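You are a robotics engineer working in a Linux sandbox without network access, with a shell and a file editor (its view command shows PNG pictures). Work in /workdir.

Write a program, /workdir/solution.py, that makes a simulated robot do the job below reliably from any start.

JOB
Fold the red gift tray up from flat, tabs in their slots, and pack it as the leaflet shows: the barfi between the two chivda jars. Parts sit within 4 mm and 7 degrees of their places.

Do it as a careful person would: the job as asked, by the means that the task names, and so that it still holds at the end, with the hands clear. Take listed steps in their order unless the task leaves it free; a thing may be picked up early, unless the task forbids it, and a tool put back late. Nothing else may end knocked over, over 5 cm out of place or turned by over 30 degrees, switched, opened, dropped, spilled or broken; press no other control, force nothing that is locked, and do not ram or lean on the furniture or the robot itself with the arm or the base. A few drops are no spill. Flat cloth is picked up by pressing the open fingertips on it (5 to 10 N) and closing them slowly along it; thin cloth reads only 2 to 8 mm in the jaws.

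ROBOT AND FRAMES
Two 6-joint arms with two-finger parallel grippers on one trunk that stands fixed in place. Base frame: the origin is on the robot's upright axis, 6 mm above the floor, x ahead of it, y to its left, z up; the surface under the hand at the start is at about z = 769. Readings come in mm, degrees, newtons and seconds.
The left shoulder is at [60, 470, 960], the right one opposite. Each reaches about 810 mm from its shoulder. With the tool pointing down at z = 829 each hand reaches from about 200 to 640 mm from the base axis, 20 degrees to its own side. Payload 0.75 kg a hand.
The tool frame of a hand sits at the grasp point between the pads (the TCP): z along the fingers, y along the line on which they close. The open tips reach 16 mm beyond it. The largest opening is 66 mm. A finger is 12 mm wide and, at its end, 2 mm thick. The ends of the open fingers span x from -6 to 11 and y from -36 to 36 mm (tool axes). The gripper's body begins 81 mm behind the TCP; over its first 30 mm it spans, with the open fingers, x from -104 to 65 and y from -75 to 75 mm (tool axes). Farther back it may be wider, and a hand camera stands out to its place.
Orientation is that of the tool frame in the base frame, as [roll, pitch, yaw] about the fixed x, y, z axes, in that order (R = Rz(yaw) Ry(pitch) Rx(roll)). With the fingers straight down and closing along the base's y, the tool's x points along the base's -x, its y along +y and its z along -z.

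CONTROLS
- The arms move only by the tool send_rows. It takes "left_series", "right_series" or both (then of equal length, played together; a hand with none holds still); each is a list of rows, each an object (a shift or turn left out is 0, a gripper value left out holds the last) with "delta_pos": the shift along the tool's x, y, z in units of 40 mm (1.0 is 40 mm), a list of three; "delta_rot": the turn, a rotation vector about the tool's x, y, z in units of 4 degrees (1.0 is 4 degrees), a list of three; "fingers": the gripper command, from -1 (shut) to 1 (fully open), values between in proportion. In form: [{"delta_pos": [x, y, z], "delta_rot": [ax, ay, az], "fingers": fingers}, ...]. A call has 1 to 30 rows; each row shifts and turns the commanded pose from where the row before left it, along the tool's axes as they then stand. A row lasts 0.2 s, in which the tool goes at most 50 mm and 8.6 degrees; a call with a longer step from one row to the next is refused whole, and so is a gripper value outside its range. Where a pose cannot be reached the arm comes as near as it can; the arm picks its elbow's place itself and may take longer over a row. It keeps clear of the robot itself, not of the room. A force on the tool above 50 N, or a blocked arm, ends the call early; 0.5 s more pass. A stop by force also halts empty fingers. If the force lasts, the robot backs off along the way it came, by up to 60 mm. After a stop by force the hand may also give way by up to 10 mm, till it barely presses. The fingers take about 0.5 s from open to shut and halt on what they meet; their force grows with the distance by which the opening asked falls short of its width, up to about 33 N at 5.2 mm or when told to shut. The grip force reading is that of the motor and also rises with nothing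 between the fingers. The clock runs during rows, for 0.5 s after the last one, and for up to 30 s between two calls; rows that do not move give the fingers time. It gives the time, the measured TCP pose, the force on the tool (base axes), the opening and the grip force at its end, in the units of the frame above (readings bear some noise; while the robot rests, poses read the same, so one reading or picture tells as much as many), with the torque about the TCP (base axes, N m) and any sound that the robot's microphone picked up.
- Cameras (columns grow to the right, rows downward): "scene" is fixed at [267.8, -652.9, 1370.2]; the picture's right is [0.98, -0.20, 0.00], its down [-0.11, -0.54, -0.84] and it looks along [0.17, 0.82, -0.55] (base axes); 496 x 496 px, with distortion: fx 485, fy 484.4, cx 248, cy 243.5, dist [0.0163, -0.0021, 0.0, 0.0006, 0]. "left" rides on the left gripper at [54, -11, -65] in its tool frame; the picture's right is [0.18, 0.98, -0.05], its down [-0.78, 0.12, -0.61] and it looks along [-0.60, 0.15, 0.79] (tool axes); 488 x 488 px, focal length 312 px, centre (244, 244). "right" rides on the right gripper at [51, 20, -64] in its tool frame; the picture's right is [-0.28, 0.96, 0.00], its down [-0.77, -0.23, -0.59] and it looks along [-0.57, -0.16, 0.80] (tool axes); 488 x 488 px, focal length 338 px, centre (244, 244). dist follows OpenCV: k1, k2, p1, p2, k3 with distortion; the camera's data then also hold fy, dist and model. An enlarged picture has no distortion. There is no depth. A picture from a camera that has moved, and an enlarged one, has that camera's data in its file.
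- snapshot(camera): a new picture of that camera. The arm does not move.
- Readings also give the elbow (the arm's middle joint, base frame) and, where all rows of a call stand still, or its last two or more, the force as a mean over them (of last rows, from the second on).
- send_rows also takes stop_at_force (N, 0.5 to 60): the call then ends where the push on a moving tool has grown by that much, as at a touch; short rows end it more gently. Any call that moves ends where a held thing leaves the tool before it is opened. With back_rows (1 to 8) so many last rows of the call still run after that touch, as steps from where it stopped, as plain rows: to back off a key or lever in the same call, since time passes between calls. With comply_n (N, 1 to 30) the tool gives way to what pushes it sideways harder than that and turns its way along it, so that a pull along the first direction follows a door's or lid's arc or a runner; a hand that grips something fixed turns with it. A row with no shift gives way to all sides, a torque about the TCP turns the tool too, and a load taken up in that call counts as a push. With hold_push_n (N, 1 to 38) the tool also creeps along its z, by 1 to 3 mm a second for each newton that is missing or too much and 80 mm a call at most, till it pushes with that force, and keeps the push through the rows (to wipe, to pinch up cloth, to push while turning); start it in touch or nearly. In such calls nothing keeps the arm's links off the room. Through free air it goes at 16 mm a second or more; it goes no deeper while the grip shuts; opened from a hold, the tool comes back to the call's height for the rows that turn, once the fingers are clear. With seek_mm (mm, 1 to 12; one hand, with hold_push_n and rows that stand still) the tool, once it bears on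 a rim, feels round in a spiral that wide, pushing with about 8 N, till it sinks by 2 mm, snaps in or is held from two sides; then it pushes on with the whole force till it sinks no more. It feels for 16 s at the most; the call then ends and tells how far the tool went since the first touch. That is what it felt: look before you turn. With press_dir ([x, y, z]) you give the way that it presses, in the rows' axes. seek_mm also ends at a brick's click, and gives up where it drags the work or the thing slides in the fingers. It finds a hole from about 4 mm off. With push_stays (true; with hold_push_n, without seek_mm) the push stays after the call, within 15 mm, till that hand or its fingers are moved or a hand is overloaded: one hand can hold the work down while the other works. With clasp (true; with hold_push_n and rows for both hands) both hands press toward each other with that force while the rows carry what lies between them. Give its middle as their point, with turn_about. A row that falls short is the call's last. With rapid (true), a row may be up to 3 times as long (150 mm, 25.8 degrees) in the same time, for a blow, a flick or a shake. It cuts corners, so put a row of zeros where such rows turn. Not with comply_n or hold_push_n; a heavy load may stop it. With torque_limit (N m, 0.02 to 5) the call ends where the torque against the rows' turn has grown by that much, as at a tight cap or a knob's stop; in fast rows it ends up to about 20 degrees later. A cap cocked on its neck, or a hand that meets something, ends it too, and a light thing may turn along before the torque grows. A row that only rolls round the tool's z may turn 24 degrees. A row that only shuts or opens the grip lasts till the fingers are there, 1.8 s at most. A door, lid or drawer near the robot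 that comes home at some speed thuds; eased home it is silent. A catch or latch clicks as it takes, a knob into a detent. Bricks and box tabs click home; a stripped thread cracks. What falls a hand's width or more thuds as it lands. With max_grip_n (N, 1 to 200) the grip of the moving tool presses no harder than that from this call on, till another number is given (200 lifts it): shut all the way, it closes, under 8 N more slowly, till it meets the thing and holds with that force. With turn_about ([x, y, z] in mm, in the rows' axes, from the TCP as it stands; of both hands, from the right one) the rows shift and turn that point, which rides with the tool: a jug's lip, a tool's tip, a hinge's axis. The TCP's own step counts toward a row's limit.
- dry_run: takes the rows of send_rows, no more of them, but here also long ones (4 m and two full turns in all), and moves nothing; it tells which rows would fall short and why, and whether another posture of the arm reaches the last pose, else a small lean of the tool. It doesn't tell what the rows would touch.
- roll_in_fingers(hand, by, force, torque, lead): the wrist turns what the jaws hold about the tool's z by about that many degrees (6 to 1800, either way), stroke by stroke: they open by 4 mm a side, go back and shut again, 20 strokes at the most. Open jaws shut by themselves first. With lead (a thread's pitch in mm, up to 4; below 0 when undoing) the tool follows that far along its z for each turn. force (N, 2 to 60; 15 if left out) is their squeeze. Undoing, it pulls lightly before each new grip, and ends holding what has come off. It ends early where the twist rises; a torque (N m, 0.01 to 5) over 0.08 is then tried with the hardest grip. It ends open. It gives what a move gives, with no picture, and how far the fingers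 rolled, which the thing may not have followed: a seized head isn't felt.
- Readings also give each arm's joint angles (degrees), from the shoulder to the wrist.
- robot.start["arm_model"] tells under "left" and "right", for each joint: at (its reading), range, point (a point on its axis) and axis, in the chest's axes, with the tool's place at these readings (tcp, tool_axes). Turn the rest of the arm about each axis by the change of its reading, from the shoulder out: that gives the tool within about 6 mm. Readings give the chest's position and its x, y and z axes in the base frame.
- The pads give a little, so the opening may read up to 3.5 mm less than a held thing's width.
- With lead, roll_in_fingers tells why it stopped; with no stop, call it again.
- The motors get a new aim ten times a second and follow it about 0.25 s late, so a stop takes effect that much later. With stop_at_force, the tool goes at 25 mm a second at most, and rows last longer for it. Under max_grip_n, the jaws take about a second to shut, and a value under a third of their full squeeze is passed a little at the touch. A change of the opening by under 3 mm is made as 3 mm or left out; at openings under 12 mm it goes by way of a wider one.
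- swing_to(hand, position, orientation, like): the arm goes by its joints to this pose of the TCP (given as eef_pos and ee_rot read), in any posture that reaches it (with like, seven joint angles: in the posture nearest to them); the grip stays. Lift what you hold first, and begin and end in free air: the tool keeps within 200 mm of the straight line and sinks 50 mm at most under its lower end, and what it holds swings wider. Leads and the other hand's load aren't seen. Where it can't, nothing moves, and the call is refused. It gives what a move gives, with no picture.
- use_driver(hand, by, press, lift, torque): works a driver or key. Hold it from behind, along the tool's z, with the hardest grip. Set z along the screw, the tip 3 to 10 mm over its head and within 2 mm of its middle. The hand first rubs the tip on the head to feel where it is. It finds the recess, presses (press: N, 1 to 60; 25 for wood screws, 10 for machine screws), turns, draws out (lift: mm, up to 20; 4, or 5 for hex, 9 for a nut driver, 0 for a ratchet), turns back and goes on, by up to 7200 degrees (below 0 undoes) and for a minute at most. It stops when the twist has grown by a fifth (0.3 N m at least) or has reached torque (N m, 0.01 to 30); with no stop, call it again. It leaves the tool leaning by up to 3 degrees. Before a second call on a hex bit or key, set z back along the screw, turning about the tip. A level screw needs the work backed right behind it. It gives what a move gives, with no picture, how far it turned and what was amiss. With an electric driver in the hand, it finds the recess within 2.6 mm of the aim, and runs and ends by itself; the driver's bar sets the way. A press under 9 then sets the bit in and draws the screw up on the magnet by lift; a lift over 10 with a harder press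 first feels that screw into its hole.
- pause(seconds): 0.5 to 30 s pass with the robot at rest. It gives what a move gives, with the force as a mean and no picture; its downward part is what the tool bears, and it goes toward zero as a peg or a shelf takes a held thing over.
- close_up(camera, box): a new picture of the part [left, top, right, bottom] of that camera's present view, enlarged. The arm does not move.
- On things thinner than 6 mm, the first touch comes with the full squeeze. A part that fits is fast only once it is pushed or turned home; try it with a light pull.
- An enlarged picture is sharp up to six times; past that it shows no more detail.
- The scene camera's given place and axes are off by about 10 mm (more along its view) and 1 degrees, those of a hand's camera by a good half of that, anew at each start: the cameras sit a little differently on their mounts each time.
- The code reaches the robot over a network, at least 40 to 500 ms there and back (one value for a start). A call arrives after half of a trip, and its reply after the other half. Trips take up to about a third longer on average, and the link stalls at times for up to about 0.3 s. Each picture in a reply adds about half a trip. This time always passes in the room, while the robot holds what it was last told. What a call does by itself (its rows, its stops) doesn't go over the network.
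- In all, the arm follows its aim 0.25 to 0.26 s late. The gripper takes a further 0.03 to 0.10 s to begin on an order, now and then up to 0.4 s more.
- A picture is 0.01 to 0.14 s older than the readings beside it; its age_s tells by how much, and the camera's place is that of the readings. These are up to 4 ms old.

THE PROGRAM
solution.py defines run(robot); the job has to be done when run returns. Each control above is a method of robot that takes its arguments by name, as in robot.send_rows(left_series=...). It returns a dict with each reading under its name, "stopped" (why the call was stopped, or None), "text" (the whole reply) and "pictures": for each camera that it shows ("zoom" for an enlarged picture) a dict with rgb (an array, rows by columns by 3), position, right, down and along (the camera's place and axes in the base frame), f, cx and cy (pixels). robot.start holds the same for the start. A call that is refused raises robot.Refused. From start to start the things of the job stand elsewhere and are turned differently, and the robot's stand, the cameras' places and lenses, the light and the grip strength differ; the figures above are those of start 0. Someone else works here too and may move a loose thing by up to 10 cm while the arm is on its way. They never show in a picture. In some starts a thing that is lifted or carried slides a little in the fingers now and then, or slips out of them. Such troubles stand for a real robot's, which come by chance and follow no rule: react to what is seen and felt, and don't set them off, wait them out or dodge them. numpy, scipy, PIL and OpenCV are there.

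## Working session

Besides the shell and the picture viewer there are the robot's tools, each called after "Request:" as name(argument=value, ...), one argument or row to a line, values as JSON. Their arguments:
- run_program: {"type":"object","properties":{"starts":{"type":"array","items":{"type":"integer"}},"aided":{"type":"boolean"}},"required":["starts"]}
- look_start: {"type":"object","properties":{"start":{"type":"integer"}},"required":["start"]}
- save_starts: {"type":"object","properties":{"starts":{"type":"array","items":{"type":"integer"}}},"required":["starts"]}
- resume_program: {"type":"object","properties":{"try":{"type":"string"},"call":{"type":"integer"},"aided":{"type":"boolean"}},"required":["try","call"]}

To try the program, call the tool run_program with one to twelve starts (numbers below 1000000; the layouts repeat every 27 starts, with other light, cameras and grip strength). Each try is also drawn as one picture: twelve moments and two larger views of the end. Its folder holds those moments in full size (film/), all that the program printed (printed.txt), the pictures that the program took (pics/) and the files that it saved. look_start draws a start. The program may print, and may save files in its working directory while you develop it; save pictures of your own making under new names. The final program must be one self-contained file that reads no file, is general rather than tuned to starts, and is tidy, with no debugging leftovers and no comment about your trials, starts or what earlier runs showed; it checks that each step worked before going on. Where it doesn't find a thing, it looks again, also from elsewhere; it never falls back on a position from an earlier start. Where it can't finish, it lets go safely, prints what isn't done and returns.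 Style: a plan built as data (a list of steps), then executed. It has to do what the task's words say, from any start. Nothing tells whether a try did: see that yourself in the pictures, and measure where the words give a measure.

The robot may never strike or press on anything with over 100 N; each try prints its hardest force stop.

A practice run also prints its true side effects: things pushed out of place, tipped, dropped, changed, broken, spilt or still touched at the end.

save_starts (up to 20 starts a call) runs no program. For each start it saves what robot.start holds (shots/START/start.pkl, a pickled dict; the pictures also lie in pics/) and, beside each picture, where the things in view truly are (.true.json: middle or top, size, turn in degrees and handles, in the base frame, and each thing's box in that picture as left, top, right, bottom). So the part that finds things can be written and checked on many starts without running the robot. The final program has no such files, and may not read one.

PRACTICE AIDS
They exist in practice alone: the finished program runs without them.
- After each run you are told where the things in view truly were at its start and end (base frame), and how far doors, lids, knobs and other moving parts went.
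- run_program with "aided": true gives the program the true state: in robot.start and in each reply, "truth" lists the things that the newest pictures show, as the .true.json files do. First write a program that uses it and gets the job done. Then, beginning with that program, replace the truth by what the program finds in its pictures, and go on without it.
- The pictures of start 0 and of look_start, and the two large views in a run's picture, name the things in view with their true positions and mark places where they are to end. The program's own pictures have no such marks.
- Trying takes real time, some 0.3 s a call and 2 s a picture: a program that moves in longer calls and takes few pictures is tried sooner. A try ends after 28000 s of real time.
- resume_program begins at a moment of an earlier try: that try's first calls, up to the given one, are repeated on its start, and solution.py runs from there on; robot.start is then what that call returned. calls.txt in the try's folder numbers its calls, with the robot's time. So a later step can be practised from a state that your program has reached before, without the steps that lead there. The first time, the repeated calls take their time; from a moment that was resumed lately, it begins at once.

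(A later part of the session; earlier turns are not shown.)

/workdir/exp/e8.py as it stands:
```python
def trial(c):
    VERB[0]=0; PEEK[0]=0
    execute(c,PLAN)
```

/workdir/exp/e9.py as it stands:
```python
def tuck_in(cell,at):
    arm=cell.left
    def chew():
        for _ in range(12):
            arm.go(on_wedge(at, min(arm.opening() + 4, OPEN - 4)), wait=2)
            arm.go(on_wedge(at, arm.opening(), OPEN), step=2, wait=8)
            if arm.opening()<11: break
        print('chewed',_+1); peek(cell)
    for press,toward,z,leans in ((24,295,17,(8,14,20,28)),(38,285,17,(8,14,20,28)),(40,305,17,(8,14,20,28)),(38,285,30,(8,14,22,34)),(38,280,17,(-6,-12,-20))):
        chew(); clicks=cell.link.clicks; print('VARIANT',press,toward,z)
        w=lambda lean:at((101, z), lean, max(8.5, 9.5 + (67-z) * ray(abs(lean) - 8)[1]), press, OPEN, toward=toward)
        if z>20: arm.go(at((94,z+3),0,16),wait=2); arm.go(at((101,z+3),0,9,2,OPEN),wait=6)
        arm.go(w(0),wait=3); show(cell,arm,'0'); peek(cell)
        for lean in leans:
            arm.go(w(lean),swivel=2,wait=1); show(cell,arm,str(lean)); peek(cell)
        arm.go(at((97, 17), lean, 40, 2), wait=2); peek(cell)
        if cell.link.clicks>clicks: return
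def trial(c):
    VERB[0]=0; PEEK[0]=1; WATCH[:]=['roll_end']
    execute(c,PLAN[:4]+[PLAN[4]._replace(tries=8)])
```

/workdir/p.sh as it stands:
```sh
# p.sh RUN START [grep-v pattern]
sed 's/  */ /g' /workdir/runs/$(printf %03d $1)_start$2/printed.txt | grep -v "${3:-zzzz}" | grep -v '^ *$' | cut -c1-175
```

Request:
run_program(
  starts=[6,3],
  aided=true,
)

```text
start 6: the program ran to its end; ended at 539 s after 271 calls; force stops 1, the hardest at 50 N; side effects: none; picture: runs/078_start6/film.png
truly, at the start (base frame, mm): gift tray middle [396.0, 333.0, 751.0], turned -86.0 degrees; barfi pack middle [534.0, 7.0, 775.0], turned -173.0 degrees; chivda jar middle [381.0, -123.0, 785.0], turned 45.0 degrees; chivda jar middle [447.0, -74.0, 785.0], turned -130.0 degrees; gift tray front wall middle [295.0, 326.0, 751.0], turned to 0.0 degrees (shut 90.0, open 0.0); gift tray right outer wall middle [405.0, 193.0, 751.0], turned to 0.0 degrees (shut 90.0, open 0.0); gift tray right front ear middle [305.0, 190.0, 751.0], turned to 0.0 degrees (shut 90.0, open 0.0); gift tray right wall top middle [407.0, 158.0, 751.0], turned to 0.0 degrees (shut 90.0, open 0.0); gift tray back wall middle [496.0, 339.0, 751.0], turned to 0.0 degrees (shut 90.0, open 0.0); gift tray right back ear middle [504.0, 203.0, 751.0], turned to 0.0 degrees (shut 90.0, open 0.0); gift tray right inner wall middle [409.0, 124.0, 751.0], turned to 0.0 degrees (shut 90.0, open 0.0); gift tray left outer wall middle [386.0, 472.0, 751.0], turned to 0.0 degrees (shut 90.0, open 0.0); gift tray left front ear middle [288.0, 462.0, 751.0], turned to 0.0 degrees (shut 90.0, open 0.0); snack board middle [471.0, -65.0, 754.0], turned -57.0 degrees; gift tray left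 wall top middle [384.0, 507.0, 751.0], turned to 0.0 degrees (shut 90.0, open 0.0); gift tray left back ear middle [486.0, 475.0, 751.0], turned to 0.0 degrees (shut 90.0, open 0.0)
truly, at the end (base frame, mm): gift tray middle [402.0, 268.0, 751.0], turned -103.0 degrees; barfi pack middle [534.0, 7.0, 775.0], turned -173.0 degrees; chivda jar middle [381.0, -123.0, 785.0], turned 45.0 degrees; chivda jar middle [447.0, -74.0, 785.0], turned -130.0 degrees; gift tray right front ear middle [299.0, 153.0, 781.0], turned to -5.1 degrees (shut 90.0, open 0.0); gift tray front wall middle [333.0, 285.0, 783.0], turned to 87.5 degrees (shut 90.0, open 0.0); gift tray right wall top middle [361.0, 98.0, 751.0], turned to 0.2 degrees (shut 90.0, open 0.0); gift tray right outer wall middle [369.0, 132.0, 751.0], turned to -0.0 degrees (shut 90.0, open 0.0); gift tray right inner wall middle [354.0, 65.0, 751.0], turned to -0.0 degrees (shut 90.0, open 0.0); gift tray right back ear middle [441.0, 120.0, 781.0], turned to -3.9 degrees (shut 90.0, open 0.0); gift tray left front ear middle [387.0, 380.0, 783.0], turned to 89.6 degrees (shut 90.0, open 0.0); gift tray left wall top middle [426.0, 371.0, 814.0], turned to 94.3 degrees (shut 90.0, open 0.0); gift tray back wall middle [470.0, 252.0, 783.0], turned to 87.6 degrees (shut 90.0, open 0.0); gift tray left inner wall middle [425.0, 367.0, 782.0], turned to 85.0 degrees (shut 90.0, open 0.0); gift tray left outer wall middle [426.0, 374.0, 783.0], turned to 89.6 degrees (shut 90.0, open 0.0)
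truly, parts that move: gift tray front wall turns from 90 (shut) to 0 (open) degrees: 0 at the start, 0 to 144 on the way, 87.5 at the end; gift tray right outer wall turns from 90 (shut) to 0 (open) degrees: 0 at the start, 0 to 3.3 on the way, -0 at the end; gift tray right front ear turns from 90 (shut) to 0 (open) degrees: 0 at the start, -20.1 to 1.3 on the way, -5.1 at the end; gift tray right wall top turns from 90 (shut) to 0 (open) degrees: 0 at the start, -0.2 to 0.2 on the way, 0.2 at the end; gift tray back wall turns from 90 (shut) to 0 (open) degrees: 0 at the start, 0 to 143 on the way, 87.6 at the end; gift tray right back ear turns from 90 (shut) to 0 (open) degrees: 0 at the start, -15.4 to 6.6 on the way, -3.9 at the end; gift tray right inner wall turns from 90 (shut) to 0 (open) degrees: 0 at the start, -0.1 to 0 on the way, -0 at the end; gift tray left outer wall turns from 90 (shut) to 0 (open) degrees: 0 at the start, -0.3 to 92.1 on the way, 89.6 at the end

start 3: the program ran to its end; ended at 704 s after 438 calls; force stops 0; side effects: none; picture: runs/078_start3/film.png
truly, at the start (base frame, mm): gift tray middle [374.0, 204.0, 729.0], turned -81.0 degrees; barfi pack middle [502.0, -153.0, 754.0], turned -178.0 degrees; chivda jar middle [320.0, -140.0, 764.0], turned 36.0 degrees; chivda jar middle [393.0, -166.0, 764.0], turned -110.0 degrees; gift tray right outer wall middle [397.0, 66.0, 729.0], turned to 0.0 degrees (shut 90.0, open 0.0); gift tray back wall middle [474.0, 220.0, 729.0], turned to 0.0 degrees (shut 90.0, open 0.0); gift tray front wall middle [275.0, 187.0, 729.0], turned to 0.0 degrees (shut 90.0, open 0.0); gift tray right back ear middle [494.0, 86.0, 729.0], turned to 0.0 degrees (shut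 90.0, open 0.0); gift tray right wall top middle [403.0, 31.0, 729.0], turned to 0.0 degrees (shut 90.0, open 0.0); gift tray right front ear middle [299.0, 53.0, 729.0], turned to 0.0 degrees (shut 90.0, open 0.0); snack board middle [395.0, -151.0, 733.0], turned -95.0 degrees; gift tray right inner wall middle [408.0, -3.0, 729.0], turned to 0.0 degrees (shut 90.0, open 0.0); gift tray left outer wall middle [352.0, 342.0, 729.0], turned to 0.0 degrees (shut 90.0, open 0.0); gift tray left back ear middle [450.0, 354.0, 729.0], turned to 0.0 degrees (shut 90.0, open 0.0); gift tray left front ear middle [254.0, 322.0, 729.0], turned to 0.0 degrees (shut 90.0, open 0.0); gift tray left wall top middle [346.0, 376.0, 729.0], turned to 0.0 degrees (shut 90.0, open 0.0)
truly, at the end (base frame, mm): gift tray middle [387.0, 216.0, 729.0], turned -92.0 degrees; barfi pack middle [502.0, -153.0, 754.0], turned -178.0 degrees; chivda jar middle [320.0, -140.0, 764.0], turned 36.0 degrees; chivda jar middle [393.0, -166.0, 764.0], turned -110.0 degrees; gift tray left front ear middle [346.0, 331.0, 764.0], turned to 74.3 degrees (shut 90.0, open 0.0); gift tray left inner wall middle [391.0, 350.0, 792.0], turned to 69.9 degrees (shut 90.0, open 0.0); gift tray left wall top middle [392.0, 375.0, 772.0], turned to 37.9 degrees (shut 90.0, open 0.0); gift tray front wall middle [312.0, 219.0, 761.0], turned to 80.1 degrees (shut 90.0, open 0.0); gift tray left outer wall middle [391.0, 349.0, 749.0], turned to 38.5 degrees (shut 90.0, open 0.0); snack board middle [395.0, -151.0, 733.0], turned -95.0 degrees; gift tray left back ear middle [436.0, 328.0, 765.0], turned to 73.8 degrees (shut 90.0, open 0.0); gift tray right front ear middle [304.0, 83.0, 758.0], turned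 to -7.4 degrees (shut 90.0, open 0.0)
truly, parts that move: gift tray right outer wall turns from 90 (shut) to 0 (open) degrees: 0 at the start, 0 to 3.6 on the way, -0 at the end; gift tray back wall turns from 90 (shut) to 0 (open) degrees: 0 at the start, 0 to 144 on the way, 78.5 at the end; gift tray front wall turns from 90 (shut) to 0 (open) degrees: 0 at the start, -0.1 to 145.5 on the way, 80.1 at the end; gift tray right back ear turns from 90 (shut) to 0 (open) degrees: 0 at the start, -19.7 to 0 on the way, -4.5 at the end; gift tray right wall top turns from 90 (shut) to 0 (open) degrees: 0 at the start, 0 to 0.4 on the way, 0.4 at the end; gift tray right front ear turns from 90 (shut) to 0 (open) degrees: 0 at the start, -23.1 to 6.6 on the way, -7.4 at the end; gift tray right inner wall turns from 90 (shut) to 0 (open) degrees: 0 at the start, 0 to 0.1 on the way, 0.1 at the end; gift tray left outer wall turns from 90 (shut) to 0 (open) degrees: 0 at the start, -0.1 to 94.1 on the way, 38.5 at the end
```

```bash
cd /workdir; for s in 6 3; do sh p.sh 78 $s 'glance\|^>' | cut -c1-150 | sed -n '/chewed/,$p' | awk '/peek/{print " => ",$5,$6,"|",$9,$10,$11,"|",$15,$16; next} {printf "%s",$0}' | head -40; done
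```

```text
chewed 6 =>  90 90 | 90 58 121 | -1.0 1.4
VARIANT 24 295 17 #215 l 0 tips 101.6 3.9 16.5 / 109.9 3.9 16.6 err 0.4 3.8 -0.5 F -11 5 25 w 8.3 19.5 =>  90 90 | 90 61 119 | -1.0 1.4
 #217 l 8 tips 101.8 3.6 15.2 / 112.1 3.7 16.7 err 1.2 3.5 -1.7 F -8 9 21 w 10.4 22.2 =>  90 90 | 90 63 117 | -1.0 1.4
 #219 l 14 tips 101.7 3.9 13.6 / 116.5 4.0 17.3 err 1.0 3.8 -3.4 F -8 6 18 w 15.3 22.2 =>  90 90 | 90 66 114 | -1.0 1.4
 #221 l 20 tips 101.7 3.5 11.4 / 121.0 3.7 18.2 err 1.2 3.4 -5.6 F -7 5 14 w 20.4 21.5 =>  90 90 | 90 68 112 | -1.0 1.4
 #223 l 28 tips 101.5 3.4 10.0 / 125.8 3.9 22.5 err 1.2 3.4 -6.9 F -5 5 12 w 27.3 22.6 =>  90 90 | 90 70 110 | -1.0 1.4
 =>  90 90 | 90 63 113 | -2.0 1.2
chewed 2 =>  90 90 | 90 60 120 | -1.0 1.4
VARIANT 38 285 17 #232 l 0 tips 101.9 5.4 14.2 / 110.3 5.4 14.3 err 0.6 5.2 -2.8 F -10 0 27 w 8.4 21.9 =>  90 90 | 90 64 115 | -1.0 1.4
 #234 l 8 tips 101.9 5.3 13.0 / 111.8 5.3 14.3 err 1.2 5.1 -4.0 F -8 6 26 w 10.0 21.8 =>  90 90 | 90 68 112 | -1.0 1.4
 #236 l 14 tips 101.6 5.2 11.2 / 116.5 5.4 14.8 err 1.1 5.1 -5.7 F -7 7 24 w 15.3 21.9 =>  90 90 | 90 71 109 | -1.0 1.4
 #238 l 20 tips 101.4 5.4 9.0 / 120.9 5.8 15.7 err 1.2 5.2 -8.0 F -4 6 19 w 20.6 22.0 =>  90 90 | 90 73 107 | -1.0 1.4
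 #240 l 28 tips 101.5 5.4 5.1 / 126.7 6.1 17.5 err 2.0 5.3 -11.7 F -2 4 16 w 28.1 21.8 =>  90 90 | 90 76 104 | -1.0 1.4
 =>  90 90 | 90 71 108 | -1.0 1.4
chewed 2 =>  90 90 | 90 65 115 | -1.0 1.4
VARIANT 40 305 17 #249 l 0 tips 103.3 4.7 14.8 / 112.0 4.5 15.0 err 2.0 4.4 -2.2 F -26 1 25 w 8.7 22.5 =>  90 90 | 90 71 109 | -1.0 1.4
 HEARD click, click #251 l 8 tips 103.0 4.6 14.1 / 113.9 4.6 15.8 err 2.5 4.3 -2.8 F -22 4 24 w 11.0 21.6 =>  90 90 | 90 80 100 | -1.0 1.4
 #253 l 14 tips 103.1 4.6 13.2 / 118.3 4.7 17.1 err 2.5 4.4 -3.7 F -21 8 24 w 15.7 22.1 =>  90 90 | 90 83 97 | -1.0 1.4
 #255 l 20 tips 103.2 5.0 11.9 / 122.8 5.1 19.1 err 2.6 4.8 -5.0 F -20 7 19 w 20.9 22.5 =>  90 90 | 90 85 95 | -1.0 1.4
 #257 l 28 tips 102.8 4.5 9.3 / 127.2 4.9 21.9 err 2.5 4.4 -7.5 F -18 4 19 w 27.5 22.1 =>  90 90 | 90 87 93 | -1.0 1.4
 =>  90 90 | 90 86 93 | -1.0 1.4
 #261 l roll_end tips 87.5 1.5 69.9 / 87.5 1.5 69.9 err -0.5 1.5 -0.1 F -3 6 3 w 0.0 16.4 =>  90 90 | 90 86 93 | -1.0 1.4
 #263 l roll_end tips 90.0 3.1 59.8 / 90.0 3.1 59.8 err 1.7 2.9 -1.9 F -3 -3 39 w 0.0 16.3 =>  90 90 | 90 95 85 | -1.0 1.4
 #265 l roll_end tips 88.2 -1.9 130.6 / 150.4 -2.2 108.6 err 0.2 -2.0 1.0 F 1 -2 -5 w 66.0 0.1#269 t534 look at 397 280 78 | 88 88 90 90 -6 -4 90 90 90 0 0 1 | ex 95 3 99 2 76 23 || err 1.3 -0.3 0.0 -0.2 | 88 88 90 90 -5 -4 90 94 85 0 0 0The tray is folded and packed.chewed 6 =>  90 90 | 90 58 122 | -0.7 -1.0
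VARIANT 24 295 17 #231 l 0 tips 101.3 -0.3 19.1 / 109.5 -0.4 19.2 err 0.1 -0.3 2.2 F -8 5 23 w 8.2 31.8 =>  90 90 | 90 60 120 | -0.7 -1.0
 #233 l 8 tips 101.1 -0.5 17.9 / 110.4 -0.5 19.2 err 0.1 -0.5 0.9 F -6 5 20 w 9.4 32.7 =>  90 90 | 90 62 118 | -0.7 -1.0
 #235 l 14 tips 101.1 -0.6 16.6 / 114.8 -0.5 19.8 err -0.0 -0.5 -0.5 F -6 3 16 w 14.0 33.1 =>  90 90 | 90 64 116 | -0.7 -1.0
 #237 l 20 tips 101.1 -0.5 14.3 / 119.2 -0.2 20.6 err 0.1 -0.4 -2.9 F -4 4 13 w 19.1 32.9 =>  90 90 | 90 65 115 | -0.7 -1.0
 #239 l 28 tips 101.2 -0.3 11.6 / 124.2 0.2 23.1 err 0.4 -0.2 -5.7 F -1 5 11 w 25.7 32.4 =>  90 90 | 90 66 114 | -0.7 -1.0
 =>  90 90 | 90 60 116 | -0.7 -1.0
chewed 2 =>  90 90 | 90 58 121 | -0.7 -2.0
VARIANT 38 285 17 #248 l 0 tips 100.8 3.0 15.1 / 109.0 2.9 15.1 err -0.5 2.9 -1.9 F -9 6 26 w 8.2 30.0 =>  90 90 | 90 61 119 | -0.7 -2.0
 #250 l 8 tips 100.6 2.7 14.0 / 110.3 2.8 15.4 err -0.2 2.6 -3.0 F -5 8 25 w 9.8 33.2 =>  90 90 | 90 64 116 | -0.7 -2.0
 #252 l 14 tips 100.8 2.9 12.4 / 115.2 3.0 15.9 err -0.0 2.8 -4.6 F -3 8 23 w 14.8 33.1 =>  90 90 | 90 66 114 | -0.7 -2.0
 #254 l 20 tips 100.5 3.0 10.2 / 119.4 3.2 16.6 err -0.0 2.9 -6.9 F -2 6 21 w 19.9 33.0 =>  90 90 | 90 67 113 | -0.7 -2.0
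 #256 l 28 tips 100.6 3.2 6.3 / 125.1 3.6 18.3 err 0.7 3.0 -10.8 F 1 5 18 w 27.3 32.7 =>  90 90 | 90 69 111 | -0.7 -2.0
 =>  90 90 | 90 62 114 | -1.7 -2.1
chewed 2 =>  90 90 | 90 59 119 | -0.7 -2.0
VARIANT 40 305 17 #265 l 0 tips 102.4 4.2 16.0 / 110.6 4.0 16.2 err 0.9 4.0 -0.9 F -23 7 23 w 8.2 33.1 =>  90 90 | 90 62 118 | -0.7 -2.0
 #267 l 8 tips 102.4 4.0 14.8 / 112.4 3.9 16.4 err 1.5 3.9 -2.1 F -18 8 21 w 10.1 32.9 =>  90 90 | 90 66 114 | -0.7 -2.0
 #269 l 14 tips 102.5 3.9 13.6 / 117.2 3.9 17.3 err 1.6 3.8 -3.4 F -17 11 21 w 15.2 32.6 =>  90 90 | 90 69 111 | -0.7 -2.0
 #271 l 20 tips 102.3 4.1 11.4 / 121.4 4.3 18.3 err 1.6 4.0 -5.6 F -16 10 18 w 20.3 33.8 =>  90 90 | 90 71 109 | -0.7 -2.0
 #273 l 28 tips 102.3 4.1 10.3 / 126.2 4.4 22.5 err 1.8 3.9 -6.8 F -13 9 18 w 26.9 32.6 =>  90 90 | 90 75 106 | -0.7 -2.0
 =>  90 90 | 90 68 110 | 0.3 -2.0
chewed 2 =>  90 90 | 90 62 117 | 0.3 -3.0
VARIANT 38 285 30 #284 l 0 tips 103.7 11.5 19.1 / 111.9 11.4 19.3 err 2.2 11.0 -10.9 F -15 -4 11 w 8.2 32.9 =>  90 90 | 90 62 118 | 2.2 2.1
 #286 l 8 tips 103.6 11.1 18.2 / 113.3 11.2 19.6 err 2.6 10.6 -11.9 F -6 5 13 w 9.8 32.4 =>  90 90 | 90 65 115 | 2.2 2.1
 #288 l 14 tips 103.5 11.2 16.6 / 117.5 11.5 20.1 err 3.1 10.7 -13.4 F -4 7 10 w 14.4 32.9 =>  90 90 | 90 68 112 | 2.2 2.1
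 #290 l 22 tips 103.2 11.3 13.8 / 122.9 11.7 21.5 err 3.8 10.7 -15.9 F -1 9 11 w 21.1 32.9 =>  90 90 | 90 69 111 | 2.2 2.1
 #292 l 34 tips 103.0 10.9 11.3 / 129.1 11.5 27.7 err 5.0 10.3 -17.5 F 4 8 13 w 30.8 32.8 =>  90 90 | 90 72 108 | 1.2 2.0
 =>  90 90 | 90 66 111 | 1.2 2.0
chewed 2 =>  90 90 | 90 62 117 | 0.2 0.0
VARIANT 38 280 17 #301 l 0 tips 102.6 3.7 15.1 / 110.8 3.6 15.2 err 1.2 3.5 -1.9 F -4 6 26 w 8.2 24.1 =>  90 90 | 90 64 116 | 0.2 0.0
 #303 l -6 tips 101.8 3.4 15.2 / 110.7 3.2 14.4 err 0.7 3.3 -1.7 F -11 -7 17 w 9.0 25.8 =>  90 90 | 90 64 116 | 0.2 0.0
 #305 l -12 tips 98.3 3.1 15.5 / 110.9 2.8 13.1 err -3.2 3.0 -1.2 F -15 -6 18 w 12.9 32.9 =>  90 90 | 90 63 114 | 0.2 0.0
 #307 l -20 tips 91.6 3.3 16.8 / 110.8 2.6 10.2 err -9.5 2.9 0.1 F -18 -3 29 w 20.3 32.7 =>  90 90 | 89 63 106 | 1.2 0.0
 =>  90 90 | 89 61 106 | 1.2 0.0
 #311 l roll_end tips 85.0 0.1 75.2 / 85.0 0.1 75.2 err -2.9 0.1 5.1 F -1 4 13 w 0.0 23.0 =>  80 82 | 53 38 74 | 1.2 0.0
 #313 l roll_end tips 78.3 -0.4 71.0 / 78.3 -0.4 71.0 err -9.7 -0.4 9.1 F -10 5 43 w 0.0 23.1 =>  84 91 | 59 23 90 | 1.2 0.0
 #315 l roll_end tips 85.9 -0.2 130.6 / 147.3 -0.1 107.8 err -2.3 -0.2 0.4 F 1 0 -6 w 65.5 0.0#319 t537 look at 384 220 88 | 81 78 80 79 -8 -5 41 35 72 0 0 1 | ex 99 2 45 12 79 6 || err 0.9 1.2 -0.0 -0.2 | 80 78 74 73 -7 -4 38 37 69 0 0 0 #326 l roll_end tips 121.4 0.4 96.7 / 171.8 0.4 54.8 err -0.8 0.4 0.1 F 0 -3 3 w 65.5 0.0 #327 l roll_end tips 122.5 0.7 76.1 / 172.7 0.8 34.0 err 0.2 0.8 -0.7 F -1 1 4 w 65.5 0.1 #328 l roll_end tips 87.7 -1.1 73.3 / 134.0 -0.9 51.7 err 1.5 -0.9 -0.2 F 2 1 -5 w 51.1 0.3 =>  87 92 | 64 38 69 | -0.9 -0.2
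 #330 l roll_end tips 61.1 -2.5 62.1 / 110.9 -2.8 28.3 err -0.2 -2.6 5.6 F 0 1 17 w 60.1 9.6 =>  116 122 | 85 29 77 | -0.9 -0.2
chewed 8 =>  90 90 | 90 59 121 | -1.9 -1.3
VARIANT 24 295 17 #349 l 0 tips 99.7 1.4 17.3 / 107.9 1.3 17.4 err -1.6 1.3 0.3 F -9 9 22 w 8.2 33.1 =>  90 90 | 90 61 118 | -1.9 -1.3
```

```bash
cd /workdir && wc -l src/*.py exp/e8.py exp/e9.py && cat src/a_geom.py src/b_arm.py
```

```text
  156 src/a_geom.py
  230 src/b_arm.py
  145 src/c_see.py
  200 src/d_tray.py
   92 src/dev.py
  199 src/e_cell.py
  122 src/f_fold.py
  159 src/g_end.py
  107 src/h_move.py
  143 src/i_item.py
  216 src/j_pack.py
  121 src/k_plan.py
    1 src/model.py
    3 exp/e8.py
   20 exp/e9.py
 1914 total
import contextlib
import math
from collections import namedtuple
from functools import partial

import cv2
import numpy as np
from scipy.ndimage import grey_erosion, map_coordinates
from scipy.optimize import least_squares
from scipy.spatial.transform import Rotation

X, Y, Z = np.eye(3)
SIDE = {"left": 1.0, "right": -1.0}


def unit(v):
    v = np.asarray(v, float)
    return v / np.linalg.norm(v)


def rotvec(v):
    return cv2.Rodrigues(np.asarray(v, float))[0]


def turn(axis, degrees):
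    return rotvec(unit(axis) * math.radians(degrees))


def log_rot(R):
    return Rotation.from_matrix(R).as_rotvec()


def pose(R=None, p=(0, 0, 0)):
    T = np.eye(4)
    if R is not None:
        T[:3, :3] = R
    T[:3, 3] = p
    return T


def inv(T):
    return pose(T[:3, :3].T, -T[:3, :3].T @ T[:3, 3])


def apply(T, points):
    return np.asarray(points, float) @ T[:3, :3].T + T[:3, 3]


def about(point, axis, degrees):
    R = turn(axis, degrees)
    return pose(R, np.asarray(point, float) - R @ point)


def facing(z, y):
    """Tool axes with the fingers along z, closing as nearly as can be along y."""
    z = unit(z)
    x = unit(np.cross(y, z))
    return np.column_stack([x, np.cross(z, x), z])


def gap(A, B):
    """Distance and angle between two poses."""
    return np.linalg.norm(A[:3, 3] - B[:3, 3]), math.degrees(np.linalg.norm(log_rot(A[:3, :3].T @ B[:3, :3])))


def blend(A, B, t):
    return pose(A[:3, :3] @ rotvec(t * log_rot(A[:3, :3].T @ B[:3, :3])), A[:3, 3] + t * (B[:3, 3] - A[:3, 3]))


def small(x):
    """The pose made of a shift in mm and a rotation vector in degrees."""
    return pose(rotvec(np.radians(x[3:6])), x[:3])


def level(x, y, z, yaw):
    return pose(turn(Z, yaw), (x, y, z))


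def heading(v):
    return math.degrees(math.atan2(v[1], v[0]))


def ray(degrees):
    return np.array([math.cos(math.radians(degrees)), math.sin(math.radians(degrees))])


def span(start, end, step):
    """Even steps from start to end, without the start."""
    return np.linspace(start, end, int(abs(end - start) / step) + 2)[1:]


def raised(T, by):
    return pose(None, by * Z) @ T


def at_tip(R, point, finger=0, width=0.0):
    """The tool pose that puts the tip of one finger (-1 or 1; 0 is midway) at a point."""
    return pose(R, np.asarray(point, float) - R @ (3, finger * width / 2, 16))


class Chain:
    """Kinematics of one arm, from the model that the robot gives."""

    def __init__(self, start, hand):
        m = start["arm_model"][hand]
        used = [i for i, a in enumerate(m["axis"]) if np.any(a)]
        chest = np.array(start["chest position"])
        self.used = used
        self.at = np.array(m["at"])[used]
        self.range = np.array(m["range"])[used]
        self.points = np.array(m["point"])[used] + chest
        self.axes = np.array(m["axis"])[used]
        self.home = pose(Rotation.from_matrix(np.array(m["tool_axes"]).T).as_matrix(), m["tcp"] + chest)
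        self.shoulder = self.points[1]
        self.sign = np.sign(self.axes[0][2])
        upper = self.points[2] - self.shoulder
        self.upper = np.linalg.norm(upper)
        self.crook = math.acos(upper[2] / self.upper) * np.sign(np.cross(Z, upper) @ self.axes[1]) - math.radians(self.at[1])
        self.fore = np.linalg.norm(self.points[4] - self.points[2])
        self.hand = np.linalg.norm(self.home[:3, 3] - self.points[4])

    def forward(self, q):
        """The tool's pose, and the joints' points and axes, at the joint angles q."""
        T, points, axes = np.eye(4), [], []
        for p, a, d in zip(self.points, self.axes, np.asarray(q) - self.at):
            points.append(apply(T, p))
            axes.append(T[:3, :3] @ a)
            T = T @ about(p, a, d)
        return T @ self.home, np.array(points), np.array(axes)

    def stretch(self, T):
        return np.linalg.norm(T[:3, 3] - self.hand * T[:3, 2] - self.shoulder) / (self.upper + self.fore)

    def solve(self, T, near=None):
        """Joint angles for a pose, elbow up, with the wrist flipped as near as can be to other angles; None if it is too far."""
        w = T[:3, 3] - self.hand * T[:3, 2] - self.shoulder
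        d = np.linalg.norm(w)
        if not 120 < d < self.upper + self.fore - 1:
            return None
        waist = math.atan2(w[1], w[0])
        line = math.acos(w[2] / d)
        upper = line - math.acos((self.upper ** 2 + d * d - self.fore ** 2) / (2 * self.upper * d))
        fore = line + math.acos((self.fore ** 2 + d * d - self.upper ** 2) / (2 * self.fore * d))
        R = (rotvec(Z * waist) @ rotvec(Y * fore)).T @ T[:3, :3]
        s = self.sign
        flip = 1.0 if R[:2, 2] @ ray(0 if near is None else s * near[3]) > 0 or (near is None and R[2, 2] < 0.85) else -1.0
        return np.degrees([s * waist, upper - self.crook, fore - upper + self.crook, s * math.atan2(flip * R[1, 2], flip * R[0, 2]),
                           flip * math.acos(np.clip(R[2, 2], -1, 1)), s * math.atan2(flip * R[2, 1], -flip * R[2, 0])])

    def loads(self, q):
        """The torques of the arm's own weight on its joints, and those of one newton at the tool."""
        T, points, axes = self.forward(q)
        weight = np.zeros(6)
        for p, kg, n in ((points[1:3].mean(0), 0.8, 2), (points[[2, 4]].mean(0), 0.95, 3), (apply(T, [-15, 0, -120]), 0.85, 6)):
            weight[:n] += kg * 9.81e-3 * (np.cross(p - points, -Z) * axes).sum(1)[:n]
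        return weight, np.cross(axes, T[:3, 3] - points) / 1000


# ---------------------------------------------------------------- the arms

OPEN = 66.0
PLATE_EDGE, PLATE_TOP = 205.0, 835.0  # bounds of the plate on which the arms stand
# Balls that cover a gripper's body, in the tool's axes.
HAND = np.array([(0, -52, -100, 30), (0, 0, -100, 30), (0, 52, -100, 30), (0, 0, -135, 42), (0, 0, -175, 42), (0, 0, -215, 42),
                 (-78, 0, -105, 35), (-45, 0, -130, 25)], float)
GIVE = np.array([0.7, 0.18, 0.2, 2.0, 0.8, 5.0])  # degrees that each joint yields to one N m
# A joint rests off its command by: its load, a constant, its friction, and friction that grows with the load.
LAG = np.array([[0, 0, 0.3, 0], [0.14, 0, 0.25, 0.065], [0.15, 0, 0.55, 0], [1.3, 0, 0.25, 0], [0, 0, 0.3, 0], [5, 0, 0.45, 0]])
LAG_DOUBT = np.array([[0.01, 0.1, 0.3, 0.01], [0.1, 0.1, 0.2, 0.04], [0.1, 0.1, 0.3, 0.04], [0.6, 0.1, 0.3, 0.2], [0.5, 0.1, 0.3, 0.2], [2, 0.1, 0.4, 0.5]])


class Trouble(Exception):
    """A step did not go as it should."""


class Link:
    """Calls the robot, and keeps its newest readings and the count of clicks heard."""

    def __init__(self, robot):
        self.robot, self.last, self.clicks = robot, robot.start, 0

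    def call(self, control, **arguments):
        try:
            reply = getattr(self.robot, control)(**arguments)
        except self.robot.Refused as why:
            raise Trouble(f"{control} was refused: {why}") from None
        if "left_eef_pos" in reply:
            self.last = reply
        self.clicks += str(reply.get("heard")).count("click")
        return reply


class Arm:
    """Moves a hand through true poses: it makes up for the joints' offsets, sag and friction.

    A waypoint is a pose, or a tuple of pose, opening and, if wanted, the force to press with."""

    def __init__(self, link, hand):
        self.link, self.hand, self.chain = link, hand, Chain(link.last, hand)
        self.given_mount = inv(self.read()) @ camera_pose(link.last["pictures"][hand])
        self.errors = np.zeros(15)  # of the six joints, the camera's place and turn, and the place of the arm's foot
        self.lag, self.rests = LAG.copy(), []
        self.sent = self.aim = self.read()
        self.way, self.push, self.bias = np.zeros(6), np.zeros(3), np.zeros(3)
        self.width, self.parked = self.opening(), None

    def reading(self, name):
        return self.link.last[f"{self.hand}_{name}"]

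    def read(self):
        return pose(Rotation.from_euler("xyz", self.reading("ee_rot"), degrees=True).as_matrix(), self.reading("eef_pos"))

    def joints(self):
        return np.array(self.reading("joint angles"))[self.chain.used]

    def opening(self):
        return self.reading("grip_width")

    def true(self, read, q, errors):
        return pose(None, errors[12:15]) @ self.chain.forward(q + errors[:6])[0] @ inv(self.chain.forward(q)[0]) @ read

    def now(self):
        return self.true(self.read(), self.joints(), self.errors)

    def mount(self):
        return self.given_mount @ small(self.errors[6:12])

    def sight(self):
        """The direction, in the tool's axes, in which the camera looks out between the fingertips."""
        tips = apply(inv(self.mount()), (3, 0, 16))
        return self.mount()[:3, :3] @ unit((tips[0] / tips[2], -0.17, 1))

    def tip(self, finger=0):
        return apply(self.now(), (3, finger * self.opening() / 2, 16))

    def solve(self, T, near=None):
        """The true joint angles for a true pose, or None."""
        q = self.chain.solve(pose(None, -self.errors[12:]) @ T, near)
        return q if q is not None and np.all(q > self.chain.range[:, 0]) and np.all(q < self.chain.range[:, 1]) else None

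    def stretch(self, T):
        return self.chain.stretch(pose(None, -self.errors[12:]) @ T)

    def reaches(self, *path, stretch=0.98):
        """Whether the arm can go through these poses with room in every joint, and without its wrist coming straight."""
        room, last = 6 + (0.98 - stretch) * 100, None
        for T in path:
            hand = np.vstack([apply(T, HAND[:, :3]) - HAND[:, 3:], apply(T, [(0, 0, -10), (25, 0, -60)]) - 45])[:, ::2]
            free = np.all(np.any(hand > (PLATE_EDGE + 3 * room - 18, PLATE_TOP + 10), axis=1))
            q = self.solve(T, last) if free and 1.2 - stretch < self.stretch(T) < stretch else None
            if q is None or np.any(q < self.chain.range[:, 0] + room) or np.any(q > self.chain.range[:, 1] - room):
                return False
            if last is not None:
                bends = np.linalg.norm(np.linspace(last[4] * ray(last[3]), q[4] * ray(q[3]), 6), axis=1)
                if bends.min() < room + 3 or abs(q[5] - last[5]) > 150 or q[4] * last[4] < 0:
                    return False
            last = q
        return True

    def swing_to_first(self, poses):
        """Swing to the first of these poses to which there is a way, and tell whether there was one."""
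        for T in poses:
            if self.reaches(T, stretch=0.96):
                with contextlib.suppress(Trouble):
                    self.swing(T)
                    return True
        return False

    def balls(self, T, width):
        """Centres and radii of balls that cover the hand and the arm with the tool at T."""
        fingers = [(1, s * (width / 2 + 0.22 * d), 16 - d, 7 + 0.2 * d) for s in (-1, 1) for d in (4, 12, 21, 31, 43, 57, 73)]
        hand = np.vstack([fingers, HAND, (*self.mount()[:3, 3], 15)])
        centres, radii, q = apply(T, hand[:, :3]), hand[:, 3], self.solve(T)
        if q is None:
            return centres, radii
        p = self.chain.forward(q)[1] + self.errors[12:]
        return np.vstack([centres, np.linspace(p[1], p[2], 7), np.linspace(p[2], p[4], 7)]), np.r_[radii, np.full(14, 50)]

    def lowest(self, T):
        centres, radii = self.balls(T, OPEN)
        return (centres[:, 2] - radii)[centres[:, 0] > PLATE_EDGE].min(initial=T[2, 3])

    def leaning(self, point, lean, roll=0.0, aside=0.0):
        """Tool axes with the fingers down, tipped away from the shoulder by lean and to its left by aside."""
        return turn(Z, heading(point - self.chain.shoulder)) @ turn(X, aside) @ turn(Y, -lean) @ facing(-Z, Y) @ turn(Z, roll)

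    def _terms(self, weight):
        return np.column_stack([weight, np.ones(6), -self.way, -self.way * np.abs(weight)])

    def _command(self, q, push):
        weight, lever = self.chain.loads(q)
        return q - self.errors[:6] - (self.lag * self._terms(weight)).sum(1) + GIVE * (lever @ push)

    def _solve(self, T, near=None):
        q = self.solve(pose(None, self.bias) @ T, near)
        if q is None:
            raise Trouble(f"the {self.hand} hand does not reach there")
        return q

    def _learn(self, command, moved):
        """Refit the lag of the joints with where they have now come to rest in free air."""
        self.rests.append((self._terms(self.chain.loads(command)[0]) * moved[:, None], self.joints() - command))
        for j in range(6):
            A, b = np.array([r[0][j] for r in self.rests]), np.array([r[1][j] for r in self.rests])
            self.lag[j] = LAG[j] + np.linalg.solve(A.T @ A + np.diag((0.1 / LAG_DOUBT[j]) ** 2), A.T @ np.clip(b - A @ LAG[j], -2, 2))

    def swing(self, T):
        """Go to a pose by the joints, through free air."""
        self.bias, self.push = np.zeros(3), np.zeros(3)
        q = self._solve(T)
        change = q - self.joints() - self.errors[:6]
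        self.way = np.sign(change)
        command = self._command(q, self.push)
        S = self.chain.forward(command)[0]
        reply = self.link.call("swing_to", hand=self.hand, position=S[:3, 3].tolist(), like=np.insert(command, 2, 0).tolist(),
                               orientation=Rotation.from_matrix(S[:3, :3]).as_euler("xyz", degrees=True).tolist())
        self.sent, self.aim = S, T
        self._check(reply)
        self._learn(command, np.abs(change) > 2)

    def go(self, *path, step=20.0, swivel=6.0, wait=0, grip=None):
        """Go straight through waypoints, by at most step mm and swivel degrees a row; grip limits the squeeze."""
        rows, sent, aim, width, push = [], self.sent, self.aim, self.width, self.push
        last = self.solve(pose(None, self.bias) @ aim, self.joints())
        for point in path:
            T, w, F = (*point, np.zeros(3))[:3] if isinstance(point, tuple) else (point, width, np.zeros(3))
            shares = span(0, 1, 1 / max(1e-3, *np.divide(gap(aim, T), (step, swivel))))
            harder = (F - push) * shares[0] * (np.linalg.norm(F) > np.linalg.norm(push) + 5)
            for t in shares:
                q = self._solve(blend(aim, T, t), self.joints() if last is None else last)
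                if last is not None:
                    self.way = np.clip(self.way + (q - last + GIVE * (self.chain.loads(q)[1] @ harder)) / 0.15, -1, 1)
                last, first, S = q, sent, self.chain.forward(self._command(q, push + t * (F - push)))[0]
                for part in span(0, 1, 1 / max(1e-3, *np.divide(gap(first, S), (48, 8.3)))):
                    D = inv(sent) @ blend(first, S, part)
                    sent = blend(first, S, part)
                    rows.append({"delta_pos": (D[:3, 3] / 40).tolist(), "delta_rot": (np.degrees(log_rot(D[:3, :3])) / 4).tolist(),
                                 "fingers": float(np.clip(2 * (width + t * (w - width)) / OPEN - 1, -1, 1))})
                sent = S
            aim, width, push = T, w, np.asarray(F, float)
        self.sent, self.aim, self.width, self.push = sent, aim, width, push
        rows += [{}] * wait
        for i in range(0, len(rows), 30):
            self._check(self.link.call("send_rows", **{self.hand + "_series": rows[i:i + 30]}, **({"max_grip_n": grip} if grip else {})))

    def _check(self, reply):
        """After a stop or a shortfall the robot holds the pose that it has got to."""
        why = reply.get("stopped") or next((key for key in reply if "out of reach" in key), None)
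        if why:
            self.sent, self.aim, self.width = self.read(), self.now(), self.opening()
            self.bias, self.push = np.zeros(3), np.zeros(3)
            raise Trouble(f"the {self.hand} hand was stopped: {why}")

    def trim(self):
        """Allow from here on for the error that the hand now has, in free air."""
        self.bias = self.bias + np.clip(self.aim[:3, 3] - self.now()[:3, 3], -6, 6) * (0.8, 0.8, 0.4)

    def lower(self, T):
        """Go down to T in short stages, and tell whether nothing was in the way."""
        first = self.aim
        for t in span(0, 1, 16 / (gap(first, T)[0] + 1)):
            self.go(blend(first, T, t), step=8)
            if gap(self.now(), self.aim)[0] > 8 and self.now()[2, 3] > self.aim[2, 3] + 3:
                return False
        return True

    def settle(self, T):
        """Come to rest exactly at T. Friction eats small corrections, so each try is a new run-up from above and aside."""
        run_up = pose(None, 15 * Z + 6 * unit(np.cross(Z, T[:3, 3] - self.chain.shoulder))) @ T
        for allowed in np.linspace(0.8, 2, 7):
            self.go(run_up, run_up, run_up, T, step=6)
            error = np.clip((T - self.now())[:3, 3] * (1, 1, 0), -4, 4)
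            if np.linalg.norm(error) < allowed:
                break
            self.bias = self.bias + 0.65 * error

    def grip(self, width, force=None, wait=2):
        self.go((self.aim, width, self.push), wait=wait, grip=force)

    def drawn_in(self, T):
        """The pose T, or the nearest one toward the shoulder if it is too far."""
        inward = unit((self.chain.shoulder - T[:3, 3]) * (1, 1, 0))
        return next((S for d in range(0, 300, 5) for S in [pose(None, d * inward) @ T] if self.stretch(S) < 0.98), T)

    def rise(self, by):
        self.go(*[self.drawn_in(raised(self.aim, part * by)) for part in (0.3, 0.6, 1)])
```

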